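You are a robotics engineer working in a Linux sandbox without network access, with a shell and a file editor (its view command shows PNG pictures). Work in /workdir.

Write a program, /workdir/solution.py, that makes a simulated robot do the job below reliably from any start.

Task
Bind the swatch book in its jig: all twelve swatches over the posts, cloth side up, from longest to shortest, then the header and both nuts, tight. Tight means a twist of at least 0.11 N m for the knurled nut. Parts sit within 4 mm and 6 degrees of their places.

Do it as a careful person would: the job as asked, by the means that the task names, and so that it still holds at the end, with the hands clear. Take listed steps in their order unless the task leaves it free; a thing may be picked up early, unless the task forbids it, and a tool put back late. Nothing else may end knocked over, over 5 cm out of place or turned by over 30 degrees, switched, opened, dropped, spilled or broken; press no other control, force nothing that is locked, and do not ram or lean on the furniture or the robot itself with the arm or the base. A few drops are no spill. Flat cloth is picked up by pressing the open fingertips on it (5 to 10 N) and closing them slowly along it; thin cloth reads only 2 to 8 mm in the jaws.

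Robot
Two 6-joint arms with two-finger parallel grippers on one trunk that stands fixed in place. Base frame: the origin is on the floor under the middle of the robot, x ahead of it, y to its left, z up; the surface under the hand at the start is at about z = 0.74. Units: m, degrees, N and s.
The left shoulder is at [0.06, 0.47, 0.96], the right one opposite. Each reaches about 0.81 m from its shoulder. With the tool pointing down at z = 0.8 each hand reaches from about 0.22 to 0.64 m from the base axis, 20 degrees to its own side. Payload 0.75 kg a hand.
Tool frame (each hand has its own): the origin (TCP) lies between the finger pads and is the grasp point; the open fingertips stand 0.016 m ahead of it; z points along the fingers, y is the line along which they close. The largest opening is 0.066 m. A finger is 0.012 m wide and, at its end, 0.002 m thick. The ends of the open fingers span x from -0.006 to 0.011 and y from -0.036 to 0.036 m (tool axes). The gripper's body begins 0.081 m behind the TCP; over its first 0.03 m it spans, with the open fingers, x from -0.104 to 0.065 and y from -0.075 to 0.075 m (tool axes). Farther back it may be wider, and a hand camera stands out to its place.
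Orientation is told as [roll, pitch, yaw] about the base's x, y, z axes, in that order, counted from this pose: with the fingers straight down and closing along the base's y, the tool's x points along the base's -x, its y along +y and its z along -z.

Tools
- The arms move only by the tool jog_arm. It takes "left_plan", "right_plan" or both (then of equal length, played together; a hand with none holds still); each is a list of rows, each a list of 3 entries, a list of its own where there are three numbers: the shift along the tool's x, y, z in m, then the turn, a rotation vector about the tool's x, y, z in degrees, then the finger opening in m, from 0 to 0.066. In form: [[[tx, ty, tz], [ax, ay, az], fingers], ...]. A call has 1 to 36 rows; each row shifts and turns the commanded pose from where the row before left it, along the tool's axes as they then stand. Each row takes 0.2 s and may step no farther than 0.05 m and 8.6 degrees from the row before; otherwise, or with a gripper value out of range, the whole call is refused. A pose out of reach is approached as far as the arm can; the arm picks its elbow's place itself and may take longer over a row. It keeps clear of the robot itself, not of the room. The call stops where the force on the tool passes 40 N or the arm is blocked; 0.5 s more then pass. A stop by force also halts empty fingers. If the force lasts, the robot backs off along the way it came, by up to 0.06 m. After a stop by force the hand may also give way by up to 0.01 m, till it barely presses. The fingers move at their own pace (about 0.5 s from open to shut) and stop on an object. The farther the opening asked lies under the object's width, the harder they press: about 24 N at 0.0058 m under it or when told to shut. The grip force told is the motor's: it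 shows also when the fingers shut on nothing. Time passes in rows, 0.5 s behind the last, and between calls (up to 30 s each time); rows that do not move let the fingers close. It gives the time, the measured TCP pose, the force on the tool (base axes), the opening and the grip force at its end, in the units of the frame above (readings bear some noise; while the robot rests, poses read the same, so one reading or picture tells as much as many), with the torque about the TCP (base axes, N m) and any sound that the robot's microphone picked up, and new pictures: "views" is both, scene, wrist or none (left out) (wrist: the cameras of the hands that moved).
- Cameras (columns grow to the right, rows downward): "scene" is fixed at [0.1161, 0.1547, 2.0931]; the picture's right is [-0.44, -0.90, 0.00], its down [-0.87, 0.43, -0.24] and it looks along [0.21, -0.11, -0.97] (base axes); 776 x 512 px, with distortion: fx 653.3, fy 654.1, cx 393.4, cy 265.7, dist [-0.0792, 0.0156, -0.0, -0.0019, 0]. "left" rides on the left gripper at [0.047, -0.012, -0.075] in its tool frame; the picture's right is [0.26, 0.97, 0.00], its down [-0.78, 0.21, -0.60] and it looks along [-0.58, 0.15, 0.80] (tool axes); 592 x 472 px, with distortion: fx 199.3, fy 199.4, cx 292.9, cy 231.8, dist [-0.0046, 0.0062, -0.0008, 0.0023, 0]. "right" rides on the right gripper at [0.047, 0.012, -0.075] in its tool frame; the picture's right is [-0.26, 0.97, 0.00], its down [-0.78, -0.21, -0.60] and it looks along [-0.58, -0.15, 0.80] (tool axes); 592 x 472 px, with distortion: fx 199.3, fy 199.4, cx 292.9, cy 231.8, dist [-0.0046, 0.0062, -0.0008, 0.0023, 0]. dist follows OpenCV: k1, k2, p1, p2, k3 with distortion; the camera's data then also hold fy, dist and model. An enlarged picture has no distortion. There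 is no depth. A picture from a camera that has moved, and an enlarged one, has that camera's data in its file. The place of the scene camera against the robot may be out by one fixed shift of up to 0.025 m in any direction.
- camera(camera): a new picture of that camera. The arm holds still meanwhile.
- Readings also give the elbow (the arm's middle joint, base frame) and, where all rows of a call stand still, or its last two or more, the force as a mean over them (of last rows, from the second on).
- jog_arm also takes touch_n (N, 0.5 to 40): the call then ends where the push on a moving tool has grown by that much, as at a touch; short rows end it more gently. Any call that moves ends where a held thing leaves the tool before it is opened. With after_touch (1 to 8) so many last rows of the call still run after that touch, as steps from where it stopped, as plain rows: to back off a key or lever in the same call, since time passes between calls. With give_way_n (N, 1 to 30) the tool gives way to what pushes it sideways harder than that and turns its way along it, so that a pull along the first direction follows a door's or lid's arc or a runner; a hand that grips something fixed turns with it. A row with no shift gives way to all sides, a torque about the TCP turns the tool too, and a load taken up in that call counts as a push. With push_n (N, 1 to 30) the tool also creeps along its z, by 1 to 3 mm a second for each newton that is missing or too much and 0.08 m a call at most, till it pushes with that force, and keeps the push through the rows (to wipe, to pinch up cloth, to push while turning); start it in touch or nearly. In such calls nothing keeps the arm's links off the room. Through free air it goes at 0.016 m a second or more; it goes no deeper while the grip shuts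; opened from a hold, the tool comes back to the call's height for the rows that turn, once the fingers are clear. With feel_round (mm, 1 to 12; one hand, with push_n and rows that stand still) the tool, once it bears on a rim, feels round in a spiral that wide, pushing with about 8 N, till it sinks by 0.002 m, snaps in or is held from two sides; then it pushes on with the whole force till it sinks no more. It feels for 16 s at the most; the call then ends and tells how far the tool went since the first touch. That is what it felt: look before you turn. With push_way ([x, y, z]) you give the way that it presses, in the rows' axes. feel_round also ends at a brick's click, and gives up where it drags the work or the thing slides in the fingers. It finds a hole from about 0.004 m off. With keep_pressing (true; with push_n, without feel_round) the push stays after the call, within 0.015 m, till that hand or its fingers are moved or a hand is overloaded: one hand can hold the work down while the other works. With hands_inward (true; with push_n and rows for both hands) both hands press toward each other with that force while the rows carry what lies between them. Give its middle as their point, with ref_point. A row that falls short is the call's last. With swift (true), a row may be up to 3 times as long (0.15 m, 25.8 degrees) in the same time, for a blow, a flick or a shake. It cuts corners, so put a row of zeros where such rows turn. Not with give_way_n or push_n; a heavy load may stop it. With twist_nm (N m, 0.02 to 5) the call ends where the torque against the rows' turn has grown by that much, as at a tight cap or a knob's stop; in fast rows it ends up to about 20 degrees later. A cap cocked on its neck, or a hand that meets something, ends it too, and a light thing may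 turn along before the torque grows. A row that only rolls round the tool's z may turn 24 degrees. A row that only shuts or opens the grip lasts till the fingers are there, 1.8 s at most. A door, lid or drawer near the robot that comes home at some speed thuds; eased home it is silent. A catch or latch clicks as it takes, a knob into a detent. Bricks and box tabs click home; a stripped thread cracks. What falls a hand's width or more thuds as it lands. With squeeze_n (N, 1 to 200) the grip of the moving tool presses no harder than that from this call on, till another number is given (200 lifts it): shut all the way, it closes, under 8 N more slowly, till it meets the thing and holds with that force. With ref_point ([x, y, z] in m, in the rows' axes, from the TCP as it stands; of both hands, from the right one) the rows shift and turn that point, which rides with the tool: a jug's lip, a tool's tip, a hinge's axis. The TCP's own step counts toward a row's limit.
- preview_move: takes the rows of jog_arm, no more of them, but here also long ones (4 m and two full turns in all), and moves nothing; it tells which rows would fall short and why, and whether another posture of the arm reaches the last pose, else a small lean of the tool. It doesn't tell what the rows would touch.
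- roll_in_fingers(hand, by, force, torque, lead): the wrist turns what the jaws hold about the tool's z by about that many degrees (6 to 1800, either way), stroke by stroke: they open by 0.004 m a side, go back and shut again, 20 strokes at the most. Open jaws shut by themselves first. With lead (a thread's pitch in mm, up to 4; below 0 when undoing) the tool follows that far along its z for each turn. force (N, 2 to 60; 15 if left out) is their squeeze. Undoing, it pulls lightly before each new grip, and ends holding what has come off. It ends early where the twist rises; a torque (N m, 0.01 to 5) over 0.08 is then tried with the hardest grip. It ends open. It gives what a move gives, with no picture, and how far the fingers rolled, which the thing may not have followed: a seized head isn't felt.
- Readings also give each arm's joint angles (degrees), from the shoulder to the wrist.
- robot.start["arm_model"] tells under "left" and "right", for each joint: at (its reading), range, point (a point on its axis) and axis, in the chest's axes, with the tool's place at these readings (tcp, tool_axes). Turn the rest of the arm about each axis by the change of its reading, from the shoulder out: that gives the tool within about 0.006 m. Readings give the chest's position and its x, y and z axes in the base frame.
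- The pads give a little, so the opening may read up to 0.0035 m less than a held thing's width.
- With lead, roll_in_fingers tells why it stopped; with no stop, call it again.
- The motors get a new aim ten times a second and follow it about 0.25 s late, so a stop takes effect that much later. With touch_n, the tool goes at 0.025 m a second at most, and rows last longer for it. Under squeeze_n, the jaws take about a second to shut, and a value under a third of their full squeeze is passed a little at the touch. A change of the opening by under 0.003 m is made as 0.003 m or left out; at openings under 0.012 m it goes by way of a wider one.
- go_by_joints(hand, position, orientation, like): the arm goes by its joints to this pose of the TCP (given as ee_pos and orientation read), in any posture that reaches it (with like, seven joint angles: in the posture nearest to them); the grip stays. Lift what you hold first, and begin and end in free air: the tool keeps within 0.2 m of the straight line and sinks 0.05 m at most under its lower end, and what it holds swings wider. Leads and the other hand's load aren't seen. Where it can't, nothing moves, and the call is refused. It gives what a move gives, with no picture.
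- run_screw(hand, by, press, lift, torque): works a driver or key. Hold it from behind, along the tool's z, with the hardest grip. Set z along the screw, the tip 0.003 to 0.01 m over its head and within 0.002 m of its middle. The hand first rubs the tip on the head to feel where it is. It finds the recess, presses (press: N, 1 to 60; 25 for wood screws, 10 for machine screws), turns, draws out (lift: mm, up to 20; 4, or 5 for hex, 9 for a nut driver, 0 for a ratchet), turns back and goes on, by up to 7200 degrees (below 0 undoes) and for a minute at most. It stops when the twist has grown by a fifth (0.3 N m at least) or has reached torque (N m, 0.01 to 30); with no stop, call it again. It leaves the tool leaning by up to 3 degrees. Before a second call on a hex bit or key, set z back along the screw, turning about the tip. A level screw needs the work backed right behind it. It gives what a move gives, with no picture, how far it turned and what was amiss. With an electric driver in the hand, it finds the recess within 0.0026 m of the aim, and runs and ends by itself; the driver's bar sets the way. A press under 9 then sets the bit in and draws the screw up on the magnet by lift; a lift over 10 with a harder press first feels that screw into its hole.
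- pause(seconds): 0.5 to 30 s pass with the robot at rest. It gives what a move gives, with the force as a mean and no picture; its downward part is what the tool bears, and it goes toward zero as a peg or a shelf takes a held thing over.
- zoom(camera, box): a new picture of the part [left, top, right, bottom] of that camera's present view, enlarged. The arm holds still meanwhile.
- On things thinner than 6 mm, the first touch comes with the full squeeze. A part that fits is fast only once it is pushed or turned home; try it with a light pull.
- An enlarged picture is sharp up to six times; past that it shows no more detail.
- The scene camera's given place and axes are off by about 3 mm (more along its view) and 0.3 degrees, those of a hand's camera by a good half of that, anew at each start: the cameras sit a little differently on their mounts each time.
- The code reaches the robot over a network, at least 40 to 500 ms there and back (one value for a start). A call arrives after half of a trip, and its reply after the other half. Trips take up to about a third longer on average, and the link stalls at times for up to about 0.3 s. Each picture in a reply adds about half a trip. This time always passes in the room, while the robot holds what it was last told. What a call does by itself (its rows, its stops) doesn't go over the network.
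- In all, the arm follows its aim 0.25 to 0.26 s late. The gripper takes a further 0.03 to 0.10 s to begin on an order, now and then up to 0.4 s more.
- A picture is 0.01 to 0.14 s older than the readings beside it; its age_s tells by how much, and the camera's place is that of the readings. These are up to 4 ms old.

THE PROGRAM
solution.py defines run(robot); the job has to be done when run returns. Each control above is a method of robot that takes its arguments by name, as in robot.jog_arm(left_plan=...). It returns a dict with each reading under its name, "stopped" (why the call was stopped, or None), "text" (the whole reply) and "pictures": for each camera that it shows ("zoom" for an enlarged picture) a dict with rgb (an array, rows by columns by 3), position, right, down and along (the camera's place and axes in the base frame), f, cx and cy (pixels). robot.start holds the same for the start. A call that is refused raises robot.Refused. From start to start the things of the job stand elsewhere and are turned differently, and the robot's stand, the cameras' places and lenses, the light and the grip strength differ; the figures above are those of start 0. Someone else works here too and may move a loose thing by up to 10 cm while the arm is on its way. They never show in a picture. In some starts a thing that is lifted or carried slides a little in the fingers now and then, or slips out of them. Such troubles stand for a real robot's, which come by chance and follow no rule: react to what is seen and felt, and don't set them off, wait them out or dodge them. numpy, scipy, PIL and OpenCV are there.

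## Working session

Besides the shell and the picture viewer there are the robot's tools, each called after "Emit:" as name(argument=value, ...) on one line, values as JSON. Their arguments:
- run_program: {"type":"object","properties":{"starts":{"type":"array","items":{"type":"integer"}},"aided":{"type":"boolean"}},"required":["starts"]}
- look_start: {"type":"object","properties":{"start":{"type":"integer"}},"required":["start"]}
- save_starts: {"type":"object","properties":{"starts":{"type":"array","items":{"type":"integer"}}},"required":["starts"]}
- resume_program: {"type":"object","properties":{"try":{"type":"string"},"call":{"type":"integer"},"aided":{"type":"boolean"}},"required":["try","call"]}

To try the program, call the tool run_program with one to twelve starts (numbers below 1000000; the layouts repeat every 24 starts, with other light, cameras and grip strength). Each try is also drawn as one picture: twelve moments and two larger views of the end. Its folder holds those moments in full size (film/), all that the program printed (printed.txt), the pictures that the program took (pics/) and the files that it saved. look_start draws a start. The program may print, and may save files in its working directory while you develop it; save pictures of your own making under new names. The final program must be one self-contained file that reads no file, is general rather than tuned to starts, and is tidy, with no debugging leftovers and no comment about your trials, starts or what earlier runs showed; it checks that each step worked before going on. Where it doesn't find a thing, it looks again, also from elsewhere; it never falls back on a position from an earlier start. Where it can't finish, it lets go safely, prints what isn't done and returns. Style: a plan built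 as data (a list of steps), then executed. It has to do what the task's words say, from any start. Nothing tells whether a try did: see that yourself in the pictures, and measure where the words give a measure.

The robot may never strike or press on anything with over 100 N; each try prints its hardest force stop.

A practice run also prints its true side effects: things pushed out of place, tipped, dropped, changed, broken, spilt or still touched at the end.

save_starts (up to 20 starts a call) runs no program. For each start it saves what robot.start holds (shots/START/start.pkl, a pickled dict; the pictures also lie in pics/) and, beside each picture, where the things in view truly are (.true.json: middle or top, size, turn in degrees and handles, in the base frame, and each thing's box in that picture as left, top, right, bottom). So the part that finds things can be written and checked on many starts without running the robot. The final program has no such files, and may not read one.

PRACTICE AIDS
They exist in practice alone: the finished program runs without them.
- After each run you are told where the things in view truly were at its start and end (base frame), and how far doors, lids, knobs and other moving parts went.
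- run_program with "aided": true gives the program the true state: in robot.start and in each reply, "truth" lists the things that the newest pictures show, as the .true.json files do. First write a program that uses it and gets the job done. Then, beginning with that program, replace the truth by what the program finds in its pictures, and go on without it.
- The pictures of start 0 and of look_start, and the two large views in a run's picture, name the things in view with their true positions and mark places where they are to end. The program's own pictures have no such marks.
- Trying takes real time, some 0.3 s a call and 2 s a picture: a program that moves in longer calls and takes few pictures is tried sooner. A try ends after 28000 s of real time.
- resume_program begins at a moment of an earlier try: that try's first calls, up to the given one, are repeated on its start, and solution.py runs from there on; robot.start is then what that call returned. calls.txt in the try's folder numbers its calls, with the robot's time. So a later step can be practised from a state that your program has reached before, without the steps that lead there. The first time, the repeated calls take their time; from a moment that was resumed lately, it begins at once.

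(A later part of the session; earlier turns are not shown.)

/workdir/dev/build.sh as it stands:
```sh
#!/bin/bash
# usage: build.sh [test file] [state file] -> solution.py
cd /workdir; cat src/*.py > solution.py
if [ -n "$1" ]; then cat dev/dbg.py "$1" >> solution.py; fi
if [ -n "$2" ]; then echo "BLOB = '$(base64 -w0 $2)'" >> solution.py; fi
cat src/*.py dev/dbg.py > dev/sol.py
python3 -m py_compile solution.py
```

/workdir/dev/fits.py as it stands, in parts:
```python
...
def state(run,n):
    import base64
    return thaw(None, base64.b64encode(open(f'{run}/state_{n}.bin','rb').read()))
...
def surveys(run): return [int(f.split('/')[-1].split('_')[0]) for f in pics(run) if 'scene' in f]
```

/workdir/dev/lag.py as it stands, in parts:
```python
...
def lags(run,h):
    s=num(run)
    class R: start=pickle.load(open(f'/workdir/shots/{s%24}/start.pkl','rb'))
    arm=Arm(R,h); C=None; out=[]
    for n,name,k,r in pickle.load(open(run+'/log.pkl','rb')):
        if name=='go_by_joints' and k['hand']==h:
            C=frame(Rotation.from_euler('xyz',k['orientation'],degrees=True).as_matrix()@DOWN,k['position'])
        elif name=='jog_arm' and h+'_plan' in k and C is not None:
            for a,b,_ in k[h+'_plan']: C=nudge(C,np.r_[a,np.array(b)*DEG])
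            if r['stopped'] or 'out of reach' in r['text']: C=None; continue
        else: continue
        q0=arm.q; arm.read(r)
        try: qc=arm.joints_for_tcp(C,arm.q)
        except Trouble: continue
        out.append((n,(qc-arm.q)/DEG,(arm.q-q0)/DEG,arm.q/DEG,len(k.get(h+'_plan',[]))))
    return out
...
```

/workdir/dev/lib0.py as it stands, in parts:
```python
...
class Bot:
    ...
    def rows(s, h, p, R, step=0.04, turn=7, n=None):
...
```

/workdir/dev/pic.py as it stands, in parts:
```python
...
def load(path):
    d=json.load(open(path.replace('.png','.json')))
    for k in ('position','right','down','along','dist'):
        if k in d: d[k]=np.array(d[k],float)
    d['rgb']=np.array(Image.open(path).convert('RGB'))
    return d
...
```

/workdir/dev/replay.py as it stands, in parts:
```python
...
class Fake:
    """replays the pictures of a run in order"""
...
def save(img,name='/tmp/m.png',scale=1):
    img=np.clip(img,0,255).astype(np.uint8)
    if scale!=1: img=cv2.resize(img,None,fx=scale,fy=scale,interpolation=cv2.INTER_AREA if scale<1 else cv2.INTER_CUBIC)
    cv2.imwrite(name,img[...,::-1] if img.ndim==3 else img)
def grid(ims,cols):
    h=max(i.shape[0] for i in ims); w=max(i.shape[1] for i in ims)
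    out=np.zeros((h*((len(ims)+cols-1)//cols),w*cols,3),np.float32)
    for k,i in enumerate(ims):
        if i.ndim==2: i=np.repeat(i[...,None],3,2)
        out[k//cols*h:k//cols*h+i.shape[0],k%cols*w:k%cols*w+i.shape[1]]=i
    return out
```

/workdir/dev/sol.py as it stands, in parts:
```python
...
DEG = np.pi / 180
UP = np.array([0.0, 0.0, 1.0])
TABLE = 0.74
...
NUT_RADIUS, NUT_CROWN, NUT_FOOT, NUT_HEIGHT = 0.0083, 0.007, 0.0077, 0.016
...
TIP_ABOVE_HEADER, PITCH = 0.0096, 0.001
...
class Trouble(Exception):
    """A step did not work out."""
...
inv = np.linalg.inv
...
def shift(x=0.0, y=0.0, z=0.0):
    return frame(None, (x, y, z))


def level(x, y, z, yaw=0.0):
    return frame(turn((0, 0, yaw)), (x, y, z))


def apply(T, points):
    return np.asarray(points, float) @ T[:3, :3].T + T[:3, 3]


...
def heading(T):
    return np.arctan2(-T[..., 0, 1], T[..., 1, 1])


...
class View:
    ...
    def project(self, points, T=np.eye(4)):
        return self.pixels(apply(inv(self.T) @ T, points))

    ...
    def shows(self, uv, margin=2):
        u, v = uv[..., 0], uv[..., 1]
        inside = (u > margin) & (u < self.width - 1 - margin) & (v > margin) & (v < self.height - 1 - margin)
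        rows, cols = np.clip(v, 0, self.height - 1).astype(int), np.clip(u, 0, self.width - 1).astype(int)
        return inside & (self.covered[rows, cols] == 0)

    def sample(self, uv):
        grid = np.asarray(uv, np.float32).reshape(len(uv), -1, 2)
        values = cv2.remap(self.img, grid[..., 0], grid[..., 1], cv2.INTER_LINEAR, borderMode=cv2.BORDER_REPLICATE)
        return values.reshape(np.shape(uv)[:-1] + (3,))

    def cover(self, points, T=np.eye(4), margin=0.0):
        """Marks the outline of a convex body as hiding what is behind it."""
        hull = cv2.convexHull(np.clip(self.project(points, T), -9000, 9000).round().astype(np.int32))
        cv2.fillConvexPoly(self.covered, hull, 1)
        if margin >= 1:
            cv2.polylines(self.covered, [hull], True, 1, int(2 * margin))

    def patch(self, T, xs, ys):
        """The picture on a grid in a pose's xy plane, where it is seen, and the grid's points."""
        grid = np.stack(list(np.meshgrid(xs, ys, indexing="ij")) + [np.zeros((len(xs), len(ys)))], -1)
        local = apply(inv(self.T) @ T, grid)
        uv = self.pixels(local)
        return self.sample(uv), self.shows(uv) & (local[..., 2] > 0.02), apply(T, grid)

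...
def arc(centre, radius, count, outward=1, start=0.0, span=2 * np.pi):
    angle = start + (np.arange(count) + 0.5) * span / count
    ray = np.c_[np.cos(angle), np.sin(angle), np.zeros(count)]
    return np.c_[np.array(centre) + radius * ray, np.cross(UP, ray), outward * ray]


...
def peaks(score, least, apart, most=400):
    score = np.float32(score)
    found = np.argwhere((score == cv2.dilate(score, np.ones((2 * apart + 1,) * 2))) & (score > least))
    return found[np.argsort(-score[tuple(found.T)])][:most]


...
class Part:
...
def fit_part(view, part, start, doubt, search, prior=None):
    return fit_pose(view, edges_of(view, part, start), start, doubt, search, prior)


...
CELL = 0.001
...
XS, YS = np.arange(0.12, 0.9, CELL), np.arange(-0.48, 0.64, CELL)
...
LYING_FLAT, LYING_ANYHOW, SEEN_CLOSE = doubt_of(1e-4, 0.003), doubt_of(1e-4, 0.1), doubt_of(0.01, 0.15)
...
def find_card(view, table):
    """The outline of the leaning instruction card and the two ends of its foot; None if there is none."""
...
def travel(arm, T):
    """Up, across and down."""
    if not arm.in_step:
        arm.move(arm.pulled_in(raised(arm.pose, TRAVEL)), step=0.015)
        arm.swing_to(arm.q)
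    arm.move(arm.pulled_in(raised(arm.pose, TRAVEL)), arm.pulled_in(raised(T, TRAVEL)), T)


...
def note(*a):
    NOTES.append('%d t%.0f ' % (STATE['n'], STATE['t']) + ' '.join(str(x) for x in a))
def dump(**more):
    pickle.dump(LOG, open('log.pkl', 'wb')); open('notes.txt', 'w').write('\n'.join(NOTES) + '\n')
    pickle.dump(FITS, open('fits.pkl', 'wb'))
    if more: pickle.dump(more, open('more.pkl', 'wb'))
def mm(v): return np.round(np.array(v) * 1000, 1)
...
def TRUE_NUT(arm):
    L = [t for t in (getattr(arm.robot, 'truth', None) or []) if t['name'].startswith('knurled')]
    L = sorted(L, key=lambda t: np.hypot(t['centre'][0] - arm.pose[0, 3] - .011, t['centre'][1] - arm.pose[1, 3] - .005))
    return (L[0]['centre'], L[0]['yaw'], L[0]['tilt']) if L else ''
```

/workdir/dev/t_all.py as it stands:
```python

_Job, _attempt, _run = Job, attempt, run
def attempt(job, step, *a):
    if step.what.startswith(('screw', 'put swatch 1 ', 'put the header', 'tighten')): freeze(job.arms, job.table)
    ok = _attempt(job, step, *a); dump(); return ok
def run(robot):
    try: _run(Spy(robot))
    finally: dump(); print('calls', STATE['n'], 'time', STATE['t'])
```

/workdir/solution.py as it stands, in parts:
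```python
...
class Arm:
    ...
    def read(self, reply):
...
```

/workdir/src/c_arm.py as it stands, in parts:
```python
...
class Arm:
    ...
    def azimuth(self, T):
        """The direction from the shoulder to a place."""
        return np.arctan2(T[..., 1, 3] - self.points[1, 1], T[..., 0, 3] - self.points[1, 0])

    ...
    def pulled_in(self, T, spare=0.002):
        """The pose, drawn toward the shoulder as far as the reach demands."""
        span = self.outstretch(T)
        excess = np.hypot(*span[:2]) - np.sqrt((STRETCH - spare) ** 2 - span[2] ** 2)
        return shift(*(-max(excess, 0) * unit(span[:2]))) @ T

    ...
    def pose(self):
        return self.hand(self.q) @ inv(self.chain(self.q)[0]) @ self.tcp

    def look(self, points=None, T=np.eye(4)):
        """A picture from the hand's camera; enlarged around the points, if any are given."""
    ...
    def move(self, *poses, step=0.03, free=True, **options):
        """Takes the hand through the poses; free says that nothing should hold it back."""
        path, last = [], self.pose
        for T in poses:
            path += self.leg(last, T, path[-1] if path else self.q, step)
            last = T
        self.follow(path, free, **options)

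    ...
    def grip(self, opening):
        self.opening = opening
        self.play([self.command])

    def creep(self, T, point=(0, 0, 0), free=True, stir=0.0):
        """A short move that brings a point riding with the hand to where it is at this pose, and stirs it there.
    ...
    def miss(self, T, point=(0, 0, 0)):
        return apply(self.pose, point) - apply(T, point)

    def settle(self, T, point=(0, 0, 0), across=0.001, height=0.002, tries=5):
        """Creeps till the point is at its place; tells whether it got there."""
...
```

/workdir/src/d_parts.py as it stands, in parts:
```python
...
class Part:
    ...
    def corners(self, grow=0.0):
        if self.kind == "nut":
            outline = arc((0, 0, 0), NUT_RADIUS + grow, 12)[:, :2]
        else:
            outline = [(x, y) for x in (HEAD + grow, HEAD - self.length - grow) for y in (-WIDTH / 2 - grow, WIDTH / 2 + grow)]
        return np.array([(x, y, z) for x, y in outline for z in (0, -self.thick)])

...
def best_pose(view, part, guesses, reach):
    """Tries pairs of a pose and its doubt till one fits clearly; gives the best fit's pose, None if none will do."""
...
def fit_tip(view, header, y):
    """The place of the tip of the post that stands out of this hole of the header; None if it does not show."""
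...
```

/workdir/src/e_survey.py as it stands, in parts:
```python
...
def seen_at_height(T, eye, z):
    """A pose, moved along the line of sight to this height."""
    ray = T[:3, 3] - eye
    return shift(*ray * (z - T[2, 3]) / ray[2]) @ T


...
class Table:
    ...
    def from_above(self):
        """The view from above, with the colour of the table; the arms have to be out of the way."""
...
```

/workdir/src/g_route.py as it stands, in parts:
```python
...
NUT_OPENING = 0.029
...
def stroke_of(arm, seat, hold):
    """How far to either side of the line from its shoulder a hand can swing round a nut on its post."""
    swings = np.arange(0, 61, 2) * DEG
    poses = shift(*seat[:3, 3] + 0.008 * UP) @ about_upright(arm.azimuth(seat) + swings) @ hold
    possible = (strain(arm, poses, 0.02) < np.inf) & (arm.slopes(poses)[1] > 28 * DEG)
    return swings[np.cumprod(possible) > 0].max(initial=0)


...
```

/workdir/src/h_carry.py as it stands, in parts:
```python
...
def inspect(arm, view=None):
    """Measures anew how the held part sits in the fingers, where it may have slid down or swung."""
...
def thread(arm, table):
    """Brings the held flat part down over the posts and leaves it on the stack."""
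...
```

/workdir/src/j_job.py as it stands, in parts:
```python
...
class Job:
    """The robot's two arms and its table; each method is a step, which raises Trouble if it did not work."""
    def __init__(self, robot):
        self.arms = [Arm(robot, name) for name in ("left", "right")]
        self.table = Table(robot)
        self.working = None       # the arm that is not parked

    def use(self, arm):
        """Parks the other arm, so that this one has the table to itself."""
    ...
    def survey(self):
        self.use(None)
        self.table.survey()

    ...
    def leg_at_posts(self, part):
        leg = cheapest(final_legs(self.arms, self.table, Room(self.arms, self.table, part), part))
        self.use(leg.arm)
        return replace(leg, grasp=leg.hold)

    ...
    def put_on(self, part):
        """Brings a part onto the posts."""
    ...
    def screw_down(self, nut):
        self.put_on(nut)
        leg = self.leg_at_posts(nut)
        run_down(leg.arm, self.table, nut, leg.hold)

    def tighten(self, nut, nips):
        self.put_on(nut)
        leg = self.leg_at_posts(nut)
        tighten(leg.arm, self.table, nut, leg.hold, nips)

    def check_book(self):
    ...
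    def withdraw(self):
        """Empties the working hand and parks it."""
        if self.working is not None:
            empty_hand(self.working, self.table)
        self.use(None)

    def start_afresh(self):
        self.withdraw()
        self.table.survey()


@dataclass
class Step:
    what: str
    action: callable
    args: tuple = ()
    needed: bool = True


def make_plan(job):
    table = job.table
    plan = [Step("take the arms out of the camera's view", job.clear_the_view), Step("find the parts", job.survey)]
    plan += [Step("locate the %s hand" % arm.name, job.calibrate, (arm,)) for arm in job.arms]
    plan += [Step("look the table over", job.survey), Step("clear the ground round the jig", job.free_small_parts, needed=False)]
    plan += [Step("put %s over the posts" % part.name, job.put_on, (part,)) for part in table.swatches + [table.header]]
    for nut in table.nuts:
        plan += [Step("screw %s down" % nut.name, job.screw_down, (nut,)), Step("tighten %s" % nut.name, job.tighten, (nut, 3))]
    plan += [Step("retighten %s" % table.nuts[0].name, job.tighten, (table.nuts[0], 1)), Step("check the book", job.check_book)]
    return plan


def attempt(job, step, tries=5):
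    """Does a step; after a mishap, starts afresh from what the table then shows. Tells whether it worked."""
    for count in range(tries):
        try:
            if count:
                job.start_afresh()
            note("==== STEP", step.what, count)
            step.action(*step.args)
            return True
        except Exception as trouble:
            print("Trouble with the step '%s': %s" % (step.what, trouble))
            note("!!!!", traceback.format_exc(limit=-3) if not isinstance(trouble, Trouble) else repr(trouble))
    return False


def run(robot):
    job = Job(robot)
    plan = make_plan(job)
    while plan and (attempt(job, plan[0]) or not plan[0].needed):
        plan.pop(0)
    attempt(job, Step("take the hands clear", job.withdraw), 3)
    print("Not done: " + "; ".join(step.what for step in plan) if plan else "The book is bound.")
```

```bash
cd /workdir; rm -rf /tmp/src_bak6; cp -r src /tmp/src_bak6; cat > src/i_nuts.py <<'EOF'
# ---------------------------------------------------------------- the nuts

FOOT = np.array([0, 0, -NUT_HEIGHT])
LEAD_IN = 0.003               # how far a centred nut drops over its post before the thread takes
RUN_DOWN = 0.006              # and how far it runs on the thread
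SEATED = 0.0014               # the widest gap that a picture shows under a seated nut
NIP = 28 * DEG                # in longer strokes a nut that no longer turns would roll out of the fingers
SNUG, TIGHT = 0.06, 0.11      # twists, which the arm counts beyond the friction of its own joints


def sight_header(arm, table, nut, T):
    """One picture of the header and of a nut at about this pose; gives the view and the header's pose in it, if it shows."""
    header = table.header
    view = arm.look(np.vstack([apply(header.T, header.corners(0.002)[::2]), apply(T, nut.corners(0.005))]))
    bare = view.covered.copy()
    view.cover(nut.corners(0.001), T)
    for other in table.nuts:
        if other.placed and other is not nut:
            view.cover(other.corners(0.002), other.T)
    found = best_pose(view, header, [(header.T, [0.004, 0.004, 0.003, 0.5 * DEG, 0.5 * DEG, 3 * DEG])], 0.008)
    view.covered = bare
    return view, found


def gap_under(arm, table, nut):
    """Looks for a nut on its post and gives the gap between it and the header; None if it is not there."""
    expected = nut.T if nut.placed else shift(z=RUN_DOWN) @ table.seat(nut)
    view, header = sight_header(arm, table, nut, expected)
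    found = best_pose(view, nut, [(shift(z=rise) @ expected, [0.003, 0.003, 0.002, DEG, DEG, 1e-4]) for rise in (0, -0.005, 0.004)], 0.006)
    if found is None:
        return None
    x, y, z = apply(inv(table.header.T if header is None else header) @ found, FOOT) - (0, nut.post, 0)
    note("  NUT", mm((x, y, z)), "to go", mm(nut.to_go), "NO HEADER" if header is None else "", TRUE_NUT(arm))
    if np.hypot(x, y) > (0.008 if header is None else 0.004):
        return None
    nut.T = level(*found[:3, 3])
    if header is None:
        return nut.to_go
    nut.to_go = np.clip(nut.to_go, z - 0.0013 if z > SEATED else -np.inf, max(z, 0) + 0.0003)
    return z


def swing_round(arm, place, hold, end, pace=7.5 * DEG, **options):
    """Swings the hand about the upright through a place, as far as this azimuth."""
    start = heading(arm.pose @ inv(hold))
    count = int(abs(end - start) / pace) + 1
    arm.move(*[level(*place, azimuth) @ hold for azimuth in np.linspace(start, end, count + 1)[1:]], **options)


def turn_nut(arm, nut, hold, half, twist, pace=7.5 * DEG):
    """Turns the gripped nut clockwise and opens the fingers; tells whether its twist ended the stroke."""
    start, end, stiff = heading(arm.pose @ inv(hold)), arm.azimuth(nut.T) - half, False
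    try:
        swing_round(arm, nut.T[:3, 3] - PITCH * half / np.pi * UP, hold, end, pace, free=False, twist_nm=twist)
    except Stopped as stop:
        stiff = "torque" in str(stop)
        if not stiff:
            raise
    advance = PITCH * (start - heading(arm.pose @ inv(hold))) / (2 * np.pi)
    note("  TURN", "%.0f of %.0f" % (advance / PITCH * 360, (start - end) / DEG), "%.3f" % twist, "STIFF" if stiff else "free", mm(arm.pose[:3, 3] - apply(nut.T @ hold, (0, 0, 0))), mm(arm.width))
    nut.T, nut.to_go = shift(z=-advance) @ nut.T, nut.to_go - advance
    arm.grip(NUT_OPENING)
    return stiff


def sight_tip(arm, table, over):
    """Holds the nut as low over its post as still lets the camera see the tip, and measures both in one picture."""
    nut = arm.held
    for higher in (0, 0.004, 0.008, 0.014):
        eye = apply(inv(arm.load), arm.mount[:3, 3])
        clear = 0.003 + higher + 0.012 * (eye[2] + NUT_HEIGHT) / -eye[0]
        travel(arm, arm.pulled_in(over(clear + 0.004)))
        arm.move(arm.pulled_in(over(clear), 0), step=0.004)
        view, header = sight_header(arm, table, nut, arm.pose @ arm.load)
        view.cover(nut.corners(), inspect(arm, view))
        tip = None if header is None else fit_tip(view, header, nut.post)
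        if tip is not None:
            return tip
    raise Trouble("the post for %s is not to be seen" % nut.name)


def start_nut(arm, table):
    """Sets the held nut on its post and turns it into the thread."""
    nut, seat = arm.held, table.seat(arm.held)
    half = np.clip(stroke_of(arm, seat, inv(arm.load)), 15 * DEG, 45 * DEG)
    tip = apply(table.header.T, (0, nut.post, TIP_ABOVE_HEADER))

    def over(rise):
        return level(*tip - FOOT + rise * UP, arm.azimuth(seat) + half) @ inv(arm.load)
    for _ in range(4):
        tip = sight_tip(arm, table, over)
        arm.settle(over(0.002), apply(arm.load, FOOT), across=0.001, height=0.003, tries=3)
        for stir in (0, 0.0013, 0.002, 0.003):
            arm.creep(over(-LEAD_IN - 0.003), apply(arm.load, FOOT), free=False, stir=stir)
            sunk = tip - apply(inspect(arm), FOOT)
            note("  SUNK", mm(stir), mm(sunk))
            if sunk[2] > 0.7 * LEAD_IN:
                break
        if sunk[2] > 0.7 * LEAD_IN and np.hypot(*sunk[:2]) < 0.004:
            nut.T, nut.placed, nut.to_go, arm.held = level(*tip - FOOT - LEAD_IN * UP), True, RUN_DOWN, None
            turn_nut(arm, nut, inv(arm.load), half, TIGHT)
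            return
    raise Trouble("%s did not go onto its post" % nut.name)


def surround(arm, table, nut, hold, half):
    """Brings the open fingers round a nut on its post, at the start of a stroke; gives the gap under the nut."""
    def goal():
        return level(*nut.T[:3, 3], arm.azimuth(nut.T) + half) @ hold
    measured = None
    if arm.in_step and np.linalg.norm(arm.miss(goal())) < 0.01:
        swing_round(arm, nut.T[:3, 3], hold, arm.azimuth(nut.T) + half)
        measured = gap_under(arm, table, nut)
    for rise in (0.02, 0.03, 0.012):
        if measured is None:
            arm.opening = NUT_OPENING
            travel(arm, arm.pulled_in(shift(z=rise) @ goal()))
            measured = gap_under(arm, table, nut)
            if measured is not None:
                arm.move(goal(), step=0.008)
                measured = gap_under(arm, table, nut) or measured
    if measured is None:
        nut.placed, nut.T = False, None
        raise Trouble("%s is not on its post" % nut.name)
    arm.settle(goal(), across=0.0015, tries=3)
    return measured


def run_down(arm, table, nut, hold):
    """Turns a nut till it bears on the header: in long strokes at first, in short ones near the end."""
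    longest, twist, stiff = stroke_of(arm, table.seat(nut), hold), SNUG, False
    for _ in range(70):
        half = np.clip(np.pi * (nut.to_go - 0.0003) / PITCH, 20 * DEG, longest)
        if surround(arm, table, nut, hold, half) < SEATED and (stiff or nut.to_go < -0.0015):
            return
        twist = min(twist + 0.015 * stiff, TIGHT)
        arm.grip(0)
        stiff = turn_nut(arm, nut, hold, half, twist)
    raise Trouble("%s does not run down" % nut.name)


def tighten(arm, table, nut, hold, nips):
    """Nips a seated nut up as hard as the fingers can turn it, then feels that it resists."""
    for count, twist in enumerate([2 * TIGHT] * nips + [TIGHT, 0.09, 0.075] + [SNUG] * 6):
        if surround(arm, table, nut, hold, NIP / 2) > SEATED + 0.0005:
            run_down(arm, table, nut, hold)
            return tighten(arm, table, nut, hold, nips)
        arm.grip(0)
        if turn_nut(arm, nut, hold, NIP / 2, twist, 3.5 * DEG) and count >= nips:
            return
    raise Trouble("%s does not feel tight" % nut.name)


EOF
grep -n "missed\|torques\|plausible" src/*.py; grep -h -E "TURN.*(STIFF|0.22|0.121)" runs/028_start{72,79,81,76,82}/notes.txt runs/027_start{53,65}/notes.txt | awk '{print $4,$6,$7,$8}' | sort | uniq -c | sort -k4,4 -k2,2n | head -60
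```

```text
src/d_parts.py:17:    missed: int = 0           # how many looks in a row have not shown it there
      1 1 40 0.06 STIFF
      1 2 40 0.06 STIFF
      2 3 40 0.06 STIFF
      1 4 40 0.06 STIFF
      1 7 40 0.06 STIFF
      1 12 40 0.06 STIFF
      1 13 40 0.06 STIFF
      1 15 40 0.06 STIFF
      1 33 120 0.06 STIFF
      1 64 64 0.06 free
      1 96 96 0.06 free
      1 100 100 0.06 free
      2 2 28 0.08 STIFF
      1 5 28 0.08 STIFF
      1 12 28 0.08 STIFF
      1 13 28 0.11 STIFF
      1 23 28 0.11 STIFF
      1 1 28 0.12100000000000001 STIFF
      1 7 28 0.12100000000000001 STIFF
      1 9 28 0.12100000000000001 STIFF
      1 10 28 0.12100000000000001 STIFF
     15 28 28 0.12100000000000001 free
      1 29 28 0.12100000000000001 free
      1 5 28 0.14 STIFF
      2 12 28 0.14 STIFF
      1 13 28 0.14 STIFF
      1 8 28 0.2 STIFF
      2 11 28 0.2 STIFF
      1 27 27 0.22 free
     11 27 28 0.22 free
     12 28 28 0.22 free
      3 29 28 0.22 free
```

```bash
cd /workdir; for r in 028_start72 028_start79 028_start81 027_start53 027_start65; do echo $r; awk '/STEP (re)?tighten/{p=1; print $5,$6,$7,$8} /STEP (screw|check)/{p=0} p&&/NUT/{printf "%s ", $(NF-1)} p&&/TURN/{printf "[%s %s] ", $4,$8}' runs/$r/notes.txt | tr -d ',' | sed 's/tighten/\ntighten/g' | cut -c1-200; echo; done
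```

```text
028_start72

tighten the left nut
-62.0 [27 free] -68.0 [28 free] -70.0 [28 free] -71.0 [28 free] -71.0 [28 free] -72.0 [28 free] -72.0 [28 free] -73.0 [28 free] -73.0 [9 STIFF] -73.0 -73.0 
tighten the right nut
88.0 [27 free] 82.0 [28 free] 81.0 [28 free] 81.0 re
tighten the left nut
-72.0 -72.0 [27 free] -72.0 [10 STIFF] -73.0 -73.0 

028_start79

tighten the left nut
107.0 [27 free] 91.0 [27 free] 91.0 [28 free] 90.0 
tighten the right nut
38.0 [28 free] 10.0 [29 free] -20.0 [28 free] -48.0 [28 free] -60.0 [28 free] -61.0 [28 free] -61.0 [28 free] -62.0 [28 free] -63.0 [28 free] -63.0 [28 free] -64.0 [29 free] 
tighten the right nut
-67.0 -67.0 [29 free] -73.0 [28 free] -73.0 [28 free] -74.0 [28 free] -74.0 [28 free] -75.0 [7 STIFF] -74.0 -74.0 re
tighten the left nut
91.0 91.0 [27 free] 90.0 

028_start81

tighten the left nut
88.0 [28 free] 70.0 [27 free] 68.0 [27 free] 67.0 
tighten the right nut
-22.0 [29 free] -23.0 [28 free] -23.0 [27 free] -23.0 [28 free] -24.0 [1 STIFF] -24.0 -24.0 re
tighten the left nut
69.0 69.0 [27 free] 64.0 

027_start53

tighten the left nut
113.0 [28 free] 111.0 [28 free] 109.0 [27 free] 105.0 [12 STIFF] 106.0 106.0 [27 free] 105.0 [27 free] 104.0 
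tighten the right nut
-102.0 [28 free] -109.0 [28 free] -112.0 [11 STIFF] -112.0 -112.0 [28 free] -118.0 [13 STIFF] -117.0 -117.0 [28 free] 
tighten the right nut
-119.0 -119.0 [27 free] -120.0 [27 free] -120.0 [27 free] -121.0 [27 free] -121.0 [27 free] -122.0 [2 STIFF] -121.0 re
tighten the left nut
107.0 107.0 [28 free] 105.0 [12 STIFF] 105.0 105.0 [27 free] 97.0 [27 free] 97.0 

027_start65

tighten the left nut
-13.0 [28 free] -22.0 [8 STIFF] -22.0 -22.0 [11 STIFF] -23.0 -23.0 [5 STIFF] -22.0 -22.0 [27 free] -24.0 [5 STIFF] -23.0 
tighten the right nut
88.0 [27 free] 71.0 [27 free] 68.0 [27 free] 67.0 [27 free] 66.0 [23 STIFF] 67.0 67.0 [2 STIFF] 67.0 re
tighten the left nut
-22.0 -22.0 [27 free] -26.0 [13 STIFF] -27.0 -27.0 [27 free] -29.0 [12 STIFF] -28.0 
```

```bash
cd /workdir; python3 - <<'EOF'
import re
p='src/i_nuts.py'; s=open(p).read()
i=s.index('def tighten(')
s=s[:i]+'''def tighten(arm, table, nut, hold):
    """Nips a seated nut up as hard as the fingers can turn it, and feels in between that it resists."""
    def nip(twist):
        surround(arm, table, nut, hold, NIP / 2)
        arm.grip(0)
        return turn_nut(arm, nut, hold, NIP / 2, twist, 3.5 * DEG)
    nip(HARD)
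    nip(HARD)
    if not any(nip(twist) for twist in [TIGHT, 0.09, 0.075] + [SNUG] * 9):
        raise Trouble("%s does not feel tight" % nut.name)
    nip(HARD)
    if surround(arm, table, nut, hold, 0) > SEATED + 0.0005:
        raise Trouble("%s does not bear on the header" % nut.name)


'''
s=s.replace("SNUG, TIGHT = 0.06, 0.11      # twists, which the arm counts beyond the friction of its own joints","SNUG, TIGHT, HARD = 0.06, 0.11, 0.22          # twists, which the arm counts beyond the friction of its joints")
open(p,'w').write(s)
p='src/d_parts.py'; s=open(p).read()
s=s.replace("    missed: int = 0           # how many looks in a row have not shown it there\n","")
open(p,'w').write(s)
p='src/j_job.py'; s=open(p).read()
s=s.replace('''    def tighten(self, nut, nips):
        self.put_on(nut)
        leg = self.leg_at_posts(nut)
        tighten(leg.arm, self.table, nut, leg.hold, nips)
''','''    def tighten(self, nut):
        if not nut.placed or nut.to_go > 0.0005:
            self.screw_down(nut)
        leg = self.leg_at_posts(nut)
        tighten(leg.arm, self.table, nut, leg.hold)
''')
s=s.replace('''    needed: bool = True
''','''    vital: bool = True        # whether the later steps depend on it
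''')
i=s.index('def make_plan'); j=s.index('def attempt')
s=s[:i]+'''def make_plan(job):
    table = job.table
    plan = [Step("take the arms out of the camera's view", job.clear_the_view), Step("find the parts", job.survey)]
    plan += [Step("locate the %s hand" % arm.name, job.calibrate, (arm,)) for arm in job.arms]
    plan += [Step("look the table over", job.survey), Step("clear the ground round the jig", job.free_small_parts, vital=False)]
    plan += [Step("put %s over the posts" % part.name, job.put_on, (part,)) for part in table.swatches + [table.header]]
    for nut in table.nuts:
        plan += [Step("screw %s down" % nut.name, job.screw_down, (nut,), vital=False),
                 Step("tighten %s" % nut.name, job.tighten, (nut,), vital=False)]
    plan += [Step("retighten %s" % nut.name, job.tighten, (nut,), vital=False) for nut in table.nuts]
    return plan + [Step("check the book", job.check_book)]


'''+s[j:]
i=s.index('def run(robot)')
s=s[:i]+'''def run(robot):
    job = Job(robot)
    plan, undone = make_plan(job), []
    for index, step in enumerate(plan):
        if not attempt(job, step):
            undone += plan[index:] if step.vital else [step]
            if step.vital:
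                break
    attempt(job, Step("take the hands clear", job.withdraw), 3)
    print("Not done: " + "; ".join(step.what for step in undone) if undone else "The book is bound.")
'''
open(p,'w').write(s)
EOF
dev/build.sh dev/t_all.py; python3 -m pyflakes solution.py 2>/dev/null | head; cat dev/replay.py | head -60; cat dev/tables.py; cat dev/synth.py
```

```text
import sys, glob, json, pickle
sys.path.insert(0,'/workdir/dev')
from pic import load
from sol import *
np.set_printoptions(precision=2, suppress=True, linewidth=200)
class Fake:
    """replays the pictures of a run in order"""
    def __init__(s, run, first=1):
        s.fs=[f for f in sorted(glob.glob(run+'/pics/*.png')) if int(f.split('/')[-1].split('_')[0])>=first]; s.fs.sort(key=lambda f:int(f.split('/')[-1].split('_')[0]))
    def camera(s,camera): return {'pictures':{camera:load(s.fs.pop(0))}}
    def zoom(s,camera,box): return {'pictures':{'zoom':load(s.fs.pop(0))}}
def truth(s):
    return json.load(open(f'/workdir/shots/{s%24}/pics/000_scene.true.json'))['things']
def true_pose(t):
    T=level(*t['centre'][:2],t['foot_top_z'][1],np.radians(t['yaw']+90))
    return T if 'nut' in t['name'] else T@shift(t['size'][1]/2-.012)
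SURVEYS=sorted(glob.glob('/workdir/runs/01[01]_start*'))
def num(run): return int(run.split('start')[1].split('/')[0])
def save(img,name='/tmp/m.png',scale=1):
    img=np.clip(img,0,255).astype(np.uint8)
    if scale!=1: img=cv2.resize(img,None,fx=scale,fy=scale,interpolation=cv2.INTER_AREA if scale<1 else cv2.INTER_CUBIC)
    cv2.imwrite(name,img[...,::-1] if img.ndim==3 else img)
def grid(ims,cols):
    h=max(i.shape[0] for i in ims); w=max(i.shape[1] for i in ims)
    out=np.zeros((h*((len(ims)+cols-1)//cols),w*cols,3),np.float32)
    for k,i in enumerate(ims):
        if i.ndim==2: i=np.repeat(i[...,None],3,2)
        out[k//cols*h:k//cols*h+i.shape[0],k%cols*w:k%cols*w+i.shape[1]]=i
    return out
"""surveys all 24 layouts offline -> /tmp/tables.pkl"""
import sys,time; sys.path.insert(0,'/workdir/dev')
from replay import *
RUNS={num(r)%24:r for r in sorted(glob.glob('/workdir/runs/01[012]_start*')+glob.glob('/workdir/runs/026_start*'))}
RUNS[0]='/workdir/runs/016_start0'
def surveyed(s):
    tb=Table(Fake(RUNS[s],3)); tb.survey(); v=tb.overhead[0]; tb.robot=tb.overhead=None; return tb,v
if __name__=='__main__':
    out={}; ims=[]
    for s in range(24):
        t0=time.time(); tb,v=surveyed(s); out[s]=tb
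        print(s,[p.name for p in tb.parts if p.T is None],tb.card is not None,'%.1fs'%(time.time()-t0),end='; ',flush=True)
        h=np.clip((tb.heights(None)-TABLE)/.025,0,1)[::-1,::-1]
        im=v.patch(shift(z=TABLE),XS,YS)[0][::-1,::-1]*.6; im[...,2]+=h*150; im[...,0]+=(tb.top==0)[::-1,::-1]*60
        im=cv2.resize(im[60:],None,fx=.36,fy=.36,interpolation=cv2.INTER_AREA); cv2.putText(im,str(s),(5,15),0,.5,(255,255,0)); ims.append(im)
    pickle.dump(out,open('/tmp/tables.pkl','wb')); save(grid(ims,4))
import sys,time,copy; sys.path.insert(0,'/workdir/dev')
from replay import *
def synth(s):
    class R: start=pickle.load(open(f'/workdir/shots/{s}/start.pkl','rb'))
    arms=[Arm(R,h) for h in('left','right')]; tb=pickle.load(open('/tmp/tables.pkl','rb'))[s]; tr=truth(s)
    names='black brown red orange yellow green teal blue purple pink beige white'.split()
    g=lambda n:[t for t in tr if t['name'].startswith(n)]
    off=np.mean([p.T[:2,3]-true_pose(g(n)[0])[:2,3] for p,n in zip(tb.swatches,names) if g(n)],axis=0)
    for a in arms: a.errors[6:8]=off
    return arms,tb
def lean_of(G): return round(np.arctan2(np.hypot(G[0,2],G[1,2])*np.sign(G[:2,2]@-G[:2,0]),-G[2,2])/DEG)
def tell(l):
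    p=l.part; o='%s%d'%(l.arm.name[0],lean_of(l.hold))
    if p.kind=='nut': o+='[az%d o%d z%.0f]'%(wrap(heading(p.T@l.grasp)-l.arm.azimuth(p.T))/DEG,l.opening*1000,l.grasp[2,3]*1000)
    elif abs(heading(l.grasp))>.01: o+='[y%d]'%round(heading(l.grasp)/DEG)
    if l.stop is not None: o+='>%s>%s%d'%('rib' if l.stop[2,3]>.757 else '%.2f,%.2f'%tuple(l.stop[:2,3]),l.then.arm.name[0],lean_of(l.then.hold))
    return o+'(%.0f)'%l.cost
def check(s):
    arms,tb=synth(s)
    out=[]; t0=time.time()
    for _ in range(5):
        l=next(filter(None,(way_aside(arms,tb,p) for p in tb.nuts+[tb.header] if gets_shut_in(arms,tb,p))),None)
        if not l: break
        out.append('EARLY%d:'%tb.parts.index(l.part)+tell(l)); l.part.T=l.stop
    for k,p in enumerate(tb.parts):
        try:
            for n in range(5):
                l=next_leg(arms,tb,p)
                if l.cost>(8 if k<12 else 6) or l.part is not p or n>1: out.append('%d:'%tb.parts.index(l.part)+tell(l))
                elif l.stop is not None: out.append('%d>'%k)
                if l.part.kind=='swatch' and l.part.T[2,3]>.755: tb.slots.append(l.part.T@shift(*l.part.middle()))
                if l.stop is None: break
                l.part.T=l.stop
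        except Trouble as e: out.append('%d:FAIL'%k)
        p.T=tb.seat(p); p.placed=True
    return '%d %s %.0fs'%(s,' '.join(out),time.time()-t0)
if __name__=='__main__':
    from multiprocessing import Pool
    cv2.setNumThreads(1)
    for r in Pool(2).imap(check,list(map(int,sys.argv[1:])) or range(24)): print(r,flush=True)
```

```bash
cd /workdir; python3 - <<'EOF'
p='src/j_job.py'; s=open(p).read()
s=s.replace('''        self.working = None       # the arm that is not parked
''','''        self.working = None       # the arm that is not parked
        self.upset = False        # whether the last step went wrong
''')
s=s.replace('''        self.withdraw()
        self.table.survey()
''','''        self.withdraw()
        self.table.survey()
        self.upset = False
''')
s=s.replace('''    for count in range(tries):
        try:
            if count:
                job.start_afresh()
            note("==== STEP", step.what, count)
''','''    for _ in range(tries):
        try:
            if job.upset:
                job.start_afresh()
            note("==== STEP", step.what, _)
''')
s=s.replace('''        except Exception as trouble:
''','''        except Exception as trouble:
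            job.upset = True
''')
open(p,'w').write(s)
EOF
dev/build.sh dev/t_all.py; (OMP_NUM_THREADS=1 python3 dev/tables.py > /tmp/tables.out 2>&1; cp /tmp/m.png /tmp/tables.png; OMP_NUM_THREADS=1 python3 dev/synth.py > /tmp/synth.out 2>&1) &
python3 - <<'EOF'
import sys; sys.path.insert(0,'/workdir/dev')
from fits import *
for r in sorted(glob.glob('runs/02[78]_start*')): print(r, surveys(r))
EOF
```

```text
runs/027_start51 [3, 59, 250, 536, 543, 550, 557]
runs/027_start53 [3, 58, 882, 957]
runs/027_start54 [3, 59, 524, 531, 554, 561, 583, 590, 612, 619]
runs/027_start65 [3, 59, 971]
runs/028_start72 [3, 59, 861]
runs/028_start73 [3, 59, 517, 530, 543, 556]
runs/028_start74 [3, 60, 231, 680, 777, 806, 834]
runs/028_start76 [3, 59, 492, 499, 761, 768, 790, 797, 818, 825, 846, 853]
runs/028_start79 [3, 60, 413, 847, 906]
runs/028_start80 [3, 59, 352, 741, 753, 760, 783, 790, 802, 809]
runs/028_start81 [3, 59, 955]
runs/028_start82 [3, 60, 74, 88, 101, 114, 213, 589, 684, 715, 722, 729, 736]
```

```bash
cd /workdir; cat > dev/overheads.py <<'EOF'
"""all later surveys of aided runs -> /tmp/overheads.pkl: (tag, view, colour, table, truth)"""
import sys; sys.path.insert(0,'/workdir/dev')
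from fits import *
out=[]
for r in sorted(sum((glob.glob('runs/'+g) for g in sys.argv[1:]),[])):
    S=sorted(int(f.split('_')[-1][:-4]) for f in glob.glob(r+'/state_*.bin'))
    if not S: continue
    log=pickle.load(open(r+'/log.pkl','rb')); calls=[l for l in log if l[1]=='camera' and l[2]['camera']=='scene']
    last=None
    for first,call in zip(surveys(r),calls):
        tr=call[3].get('truth'); key=str([(t['centre'],t['tilt']) for t in tr if 'nut' in t['name']])+str(len(tr))
        if key==last: continue
        last=key
        arms,tb=state(r,S[0]); tb.robot=Fake(r,first); view,colour=tb.from_above()
        view.img=np.uint8(view.img.clip(0,255)); out.append(('%s:%d'%(r[5:].replace('start',''),call[0]),view,colour,tb.posts,tr))
pickle.dump(out,open('/tmp/overheads.pkl','wb')); print(len(out))
EOF
OMP_NUM_THREADS=1 python3 dev/overheads.py '02[78]_start*'; cat /tmp/tables.out
```

```text
27
0 [] True 8.7s; 1 [] True 9.2s; 2 [] True 10.0s; 3 [] True 9.7s; 4 [] True 6.9s; 5 [] True 9.2s; 
```

```bash
cd /workdir; cat > dev/nutdet.py <<'EOF'
import sys; sys.path.insert(0,'/workdir/dev')
from fits import *
import sol
D=pickle.load(open('/tmp/overheads.pkl','rb')); rows=[]
for tag,view,colour,posts,tr in D:
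    if len(sys.argv)>1 and not any(a in tag for a in sys.argv[1:]): continue
    view.img=np.float32(view.img); view.covered[:]=0
    card=find_card(view,colour)
    if card: view.cover(card[0])
    back=[t for t in tr if 'back' in t['name'] or 'book' in t['name']]
    nuts=[t for t in tr if 'nut' in t['name']]
    values, seen, points = view.patch(shift(z=TABLE+NUT_HEIGHT), XS, YS)
    red, green, blue = np.moveaxis(values / colour, -1, 0)
    brass = np.maximum(np.clip(((green - blue) / (green + blue + 0.05) - 0.12) / 0.15, 0, 1) * (red > 0.7 * green) * (green > 0.7), np.clip((green - 1.55) / 0.2, 0, 1)) * seen
    radius = np.hypot(*np.mgrid[-15:16, -15:16]) * CELL
    top, ring = radius < NUT_RADIUS - CELL, (radius > NUT_RADIUS + CELL) & (radius < 0.015)
    score = cv2.filter2D(np.float32(brass), -1, np.float32(top / top.sum() - ring / ring.sum()))
    nut=Part("nut", "", 2 * NUT_RADIUS, NUT_HEIGHT); ims=[]
    for at in peaks(score,0.3,8,8):
        fit = fit_part(view, nut, level(*points[tuple(at)]), LYING_FLAT[:3] + [1e-4] * 3, 0.002)
        d=min([np.linalg.norm(np.array(t['centre'][:2])-fit.T[:2,3]) for t in nuts] or [1])
        im=view.patch(level(*points[tuple(at)]),np.arange(.02,-.02,-.0004),np.arange(.02,-.02,-.0004))[0].copy()
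        cv2.putText(im,'%.2f %.2f'%(score[tuple(at)],fit.support[0]),(1,10),0,.38,(0,255,0) if d<.03 else (255,0,0),1); ims.append(im)
    ims+=[np.zeros((100,100,3))]*(8-len(ims)); row=np.hstack(ims); cv2.putText(row,tag+' '+str([t['tilt'] for t in nuts]),(1,96),0,.4,(255,255,255),1); rows.append(row)
save(grid(rows,2),'/tmp/m2.png')
EOF
OMP_NUM_THREADS=1 python3 dev/nutdet.py
```

```text
(no output)
```

View /tmp/m2.png

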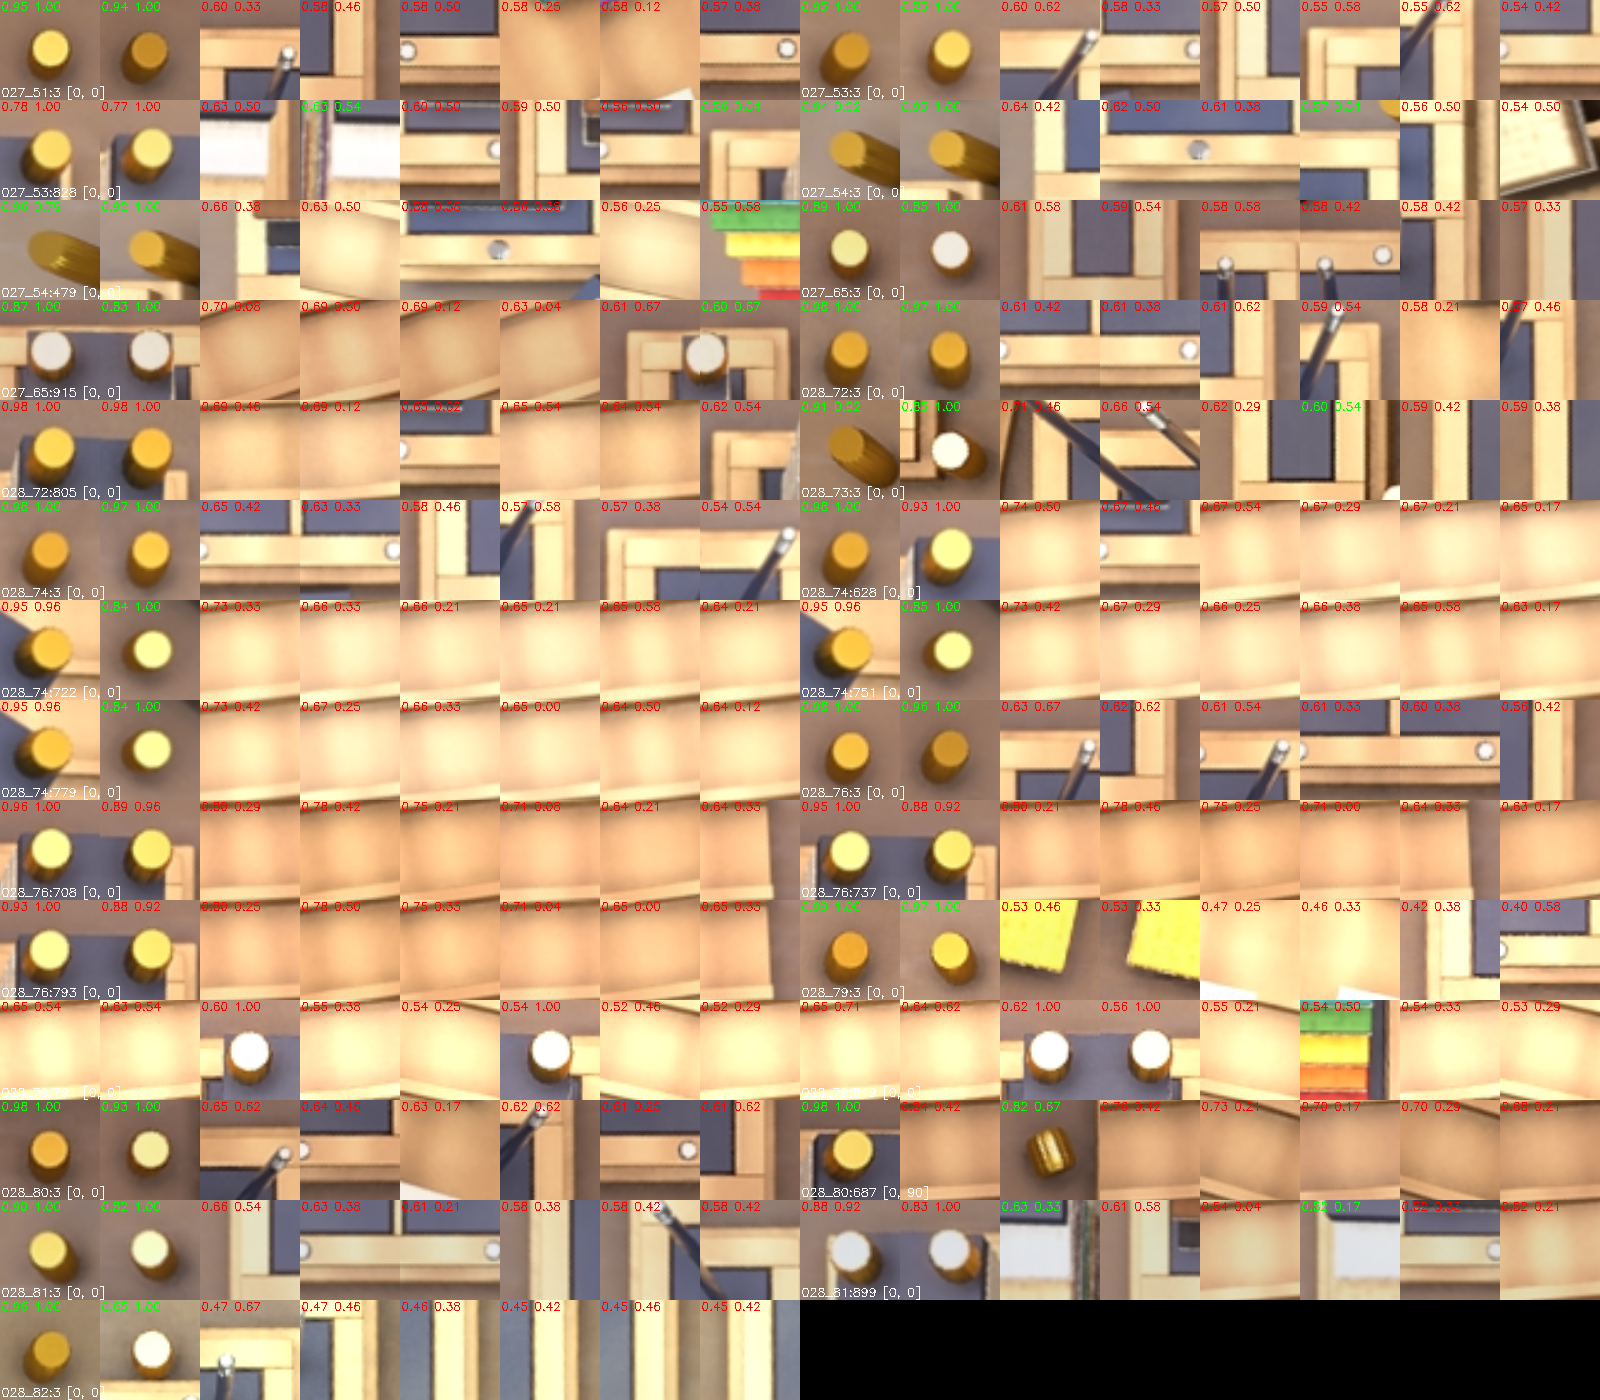

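```bash
cd /workdir; cat > /tmp/nd2.py <<'EOF'
import sys; sys.path.insert(0,'/workdir/dev')
from fits import *
D=pickle.load(open('/tmp/overheads.pkl','rb')); rows=[]
T_,F_=[],[]
for tag,view,colour,posts,tr in D:
    view.img=np.float32(view.img); view.covered[:]=0
    card=find_card(view,colour)
    if card: view.cover(card[0])
    nuts=[t for t in tr if 'nut' in t['name']]
    values, seen, points = view.patch(shift(z=TABLE+NUT_HEIGHT), XS, YS)
    red, green, blue = np.moveaxis(values / colour, -1, 0)
    brass = np.maximum(np.clip(((green - blue) / (green + blue + 0.05) - 0.12) / 0.15, 0, 1) * (red > 0.7 * green) * (green > 0.7), np.clip((green - 1.55) / 0.2, 0, 1)) * seen
    radius = np.hypot(*np.mgrid[-15:16, -15:16]) * CELL
    top, ring = radius < NUT_RADIUS - CELL, (radius > NUT_RADIUS + CELL) & (radius < 0.015)
    score = cv2.filter2D(np.float32(brass), -1, np.float32(top / top.sum() - ring / ring.sum()))
    nut=Part("nut", "", 2 * NUT_RADIUS, NUT_HEIGHT); ims=[]
    for at in peaks(score,0.3,8,30):
        fit = fit_part(view, nut, level(*points[tuple(at)]), LYING_FLAT[:3] + [1e-4] * 3, 0.002)
        d=min([np.linalg.norm(np.array(t['centre'][:2])-seen_at_height(fit.T,view.T[:3,3],t['centre'][2]+.008)[:2,3]) for t in nuts] or [1])
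        inner,outer=(view.sample(view.project(arc((0,0,0),r,24)[:,:3],fit.T)) for r in (0.005,0.0105))
        c=np.linalg.norm(inner-outer,axis=1)/np.linalg.norm(colour)
        (T_ if d<.025 and fit.support[0]>.6 and score[tuple(at)]>.5 else F_).append((np.percentile(c,15),fit.support[0],score[tuple(at)],tag))
T_.sort(); F_.sort(reverse=True)
for r in T_[:12]: print('T %.2f %.2f %.2f %s'%r)
for r in F_[:12]: print('F %.2f %.2f %.2f %s'%r)
print([('%.2f %.2f'%r[:2]) for r in F_ if r[1]>.68])
EOF
OMP_NUM_THREADS=1 python3 /tmp/nd2.py; cat /tmp/tables.out; cat /tmp/synth.out
```

```text
T 0.11 0.67 0.60 027_65:915
T 0.22 0.67 0.82 028_80:687
T 0.22 0.79 0.96 027_54:479
T 0.24 0.92 0.88 028_76:793
T 0.29 0.92 0.91 028_73:3
T 0.30 1.00 0.95 027_53:3
T 0.30 0.92 0.88 028_76:737
T 0.32 0.92 0.94 027_54:3
T 0.32 0.96 0.95 028_74:722
T 0.32 0.96 0.89 028_76:708
T 0.32 0.96 0.95 028_74:779
T 0.32 0.96 0.95 028_74:751
F 0.20 0.58 0.49 028_72:805
F 0.20 0.62 0.53 028_72:805
F 0.19 0.67 0.52 028_76:793
F 0.18 0.71 0.51 028_80:687
F 0.17 0.75 0.54 027_65:915
F 0.16 0.38 0.46 027_53:828
F 0.16 0.71 0.48 027_53:828
F 0.15 0.50 0.54 028_79:849
F 0.15 0.71 0.52 028_76:708
F 0.14 0.62 0.57 028_80:687
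F 0.14 0.54 0.61 028_76:3
F 0.13 0.62 0.58 028_76:737
['0.18 0.71', '0.17 0.75', '0.16 0.71', '0.15 0.71', '0.12 0.71', '0.10 0.79', '0.09 0.79', '0.08 0.71', '0.08 0.75', '0.07 0.71', '0.05 0.71', '0.03 0.71', '0.02 0.71']
0 [] True 8.7s; 1 [] True 9.2s; 2 [] True 10.0s; 3 [] True 9.7s; 4 [] True 6.9s; 5 [] True 9.2s; 6 [] True 10.2s; 7 [] True 11.7s; 8 [] True 9.4s; 9 [] True 8.2s; 10 [] True 6.8s; 11 [] True 8.3s; 12 [] True 9.0s; 13 [] True 7.5s; 14 [] True 8.1s; 15 [] True 10.1s; 16 [] True 10.0s; 17 [] True 7.8s; 18 [] True 9.0s; cat: /tmp/synth.out: No such file or directory
```

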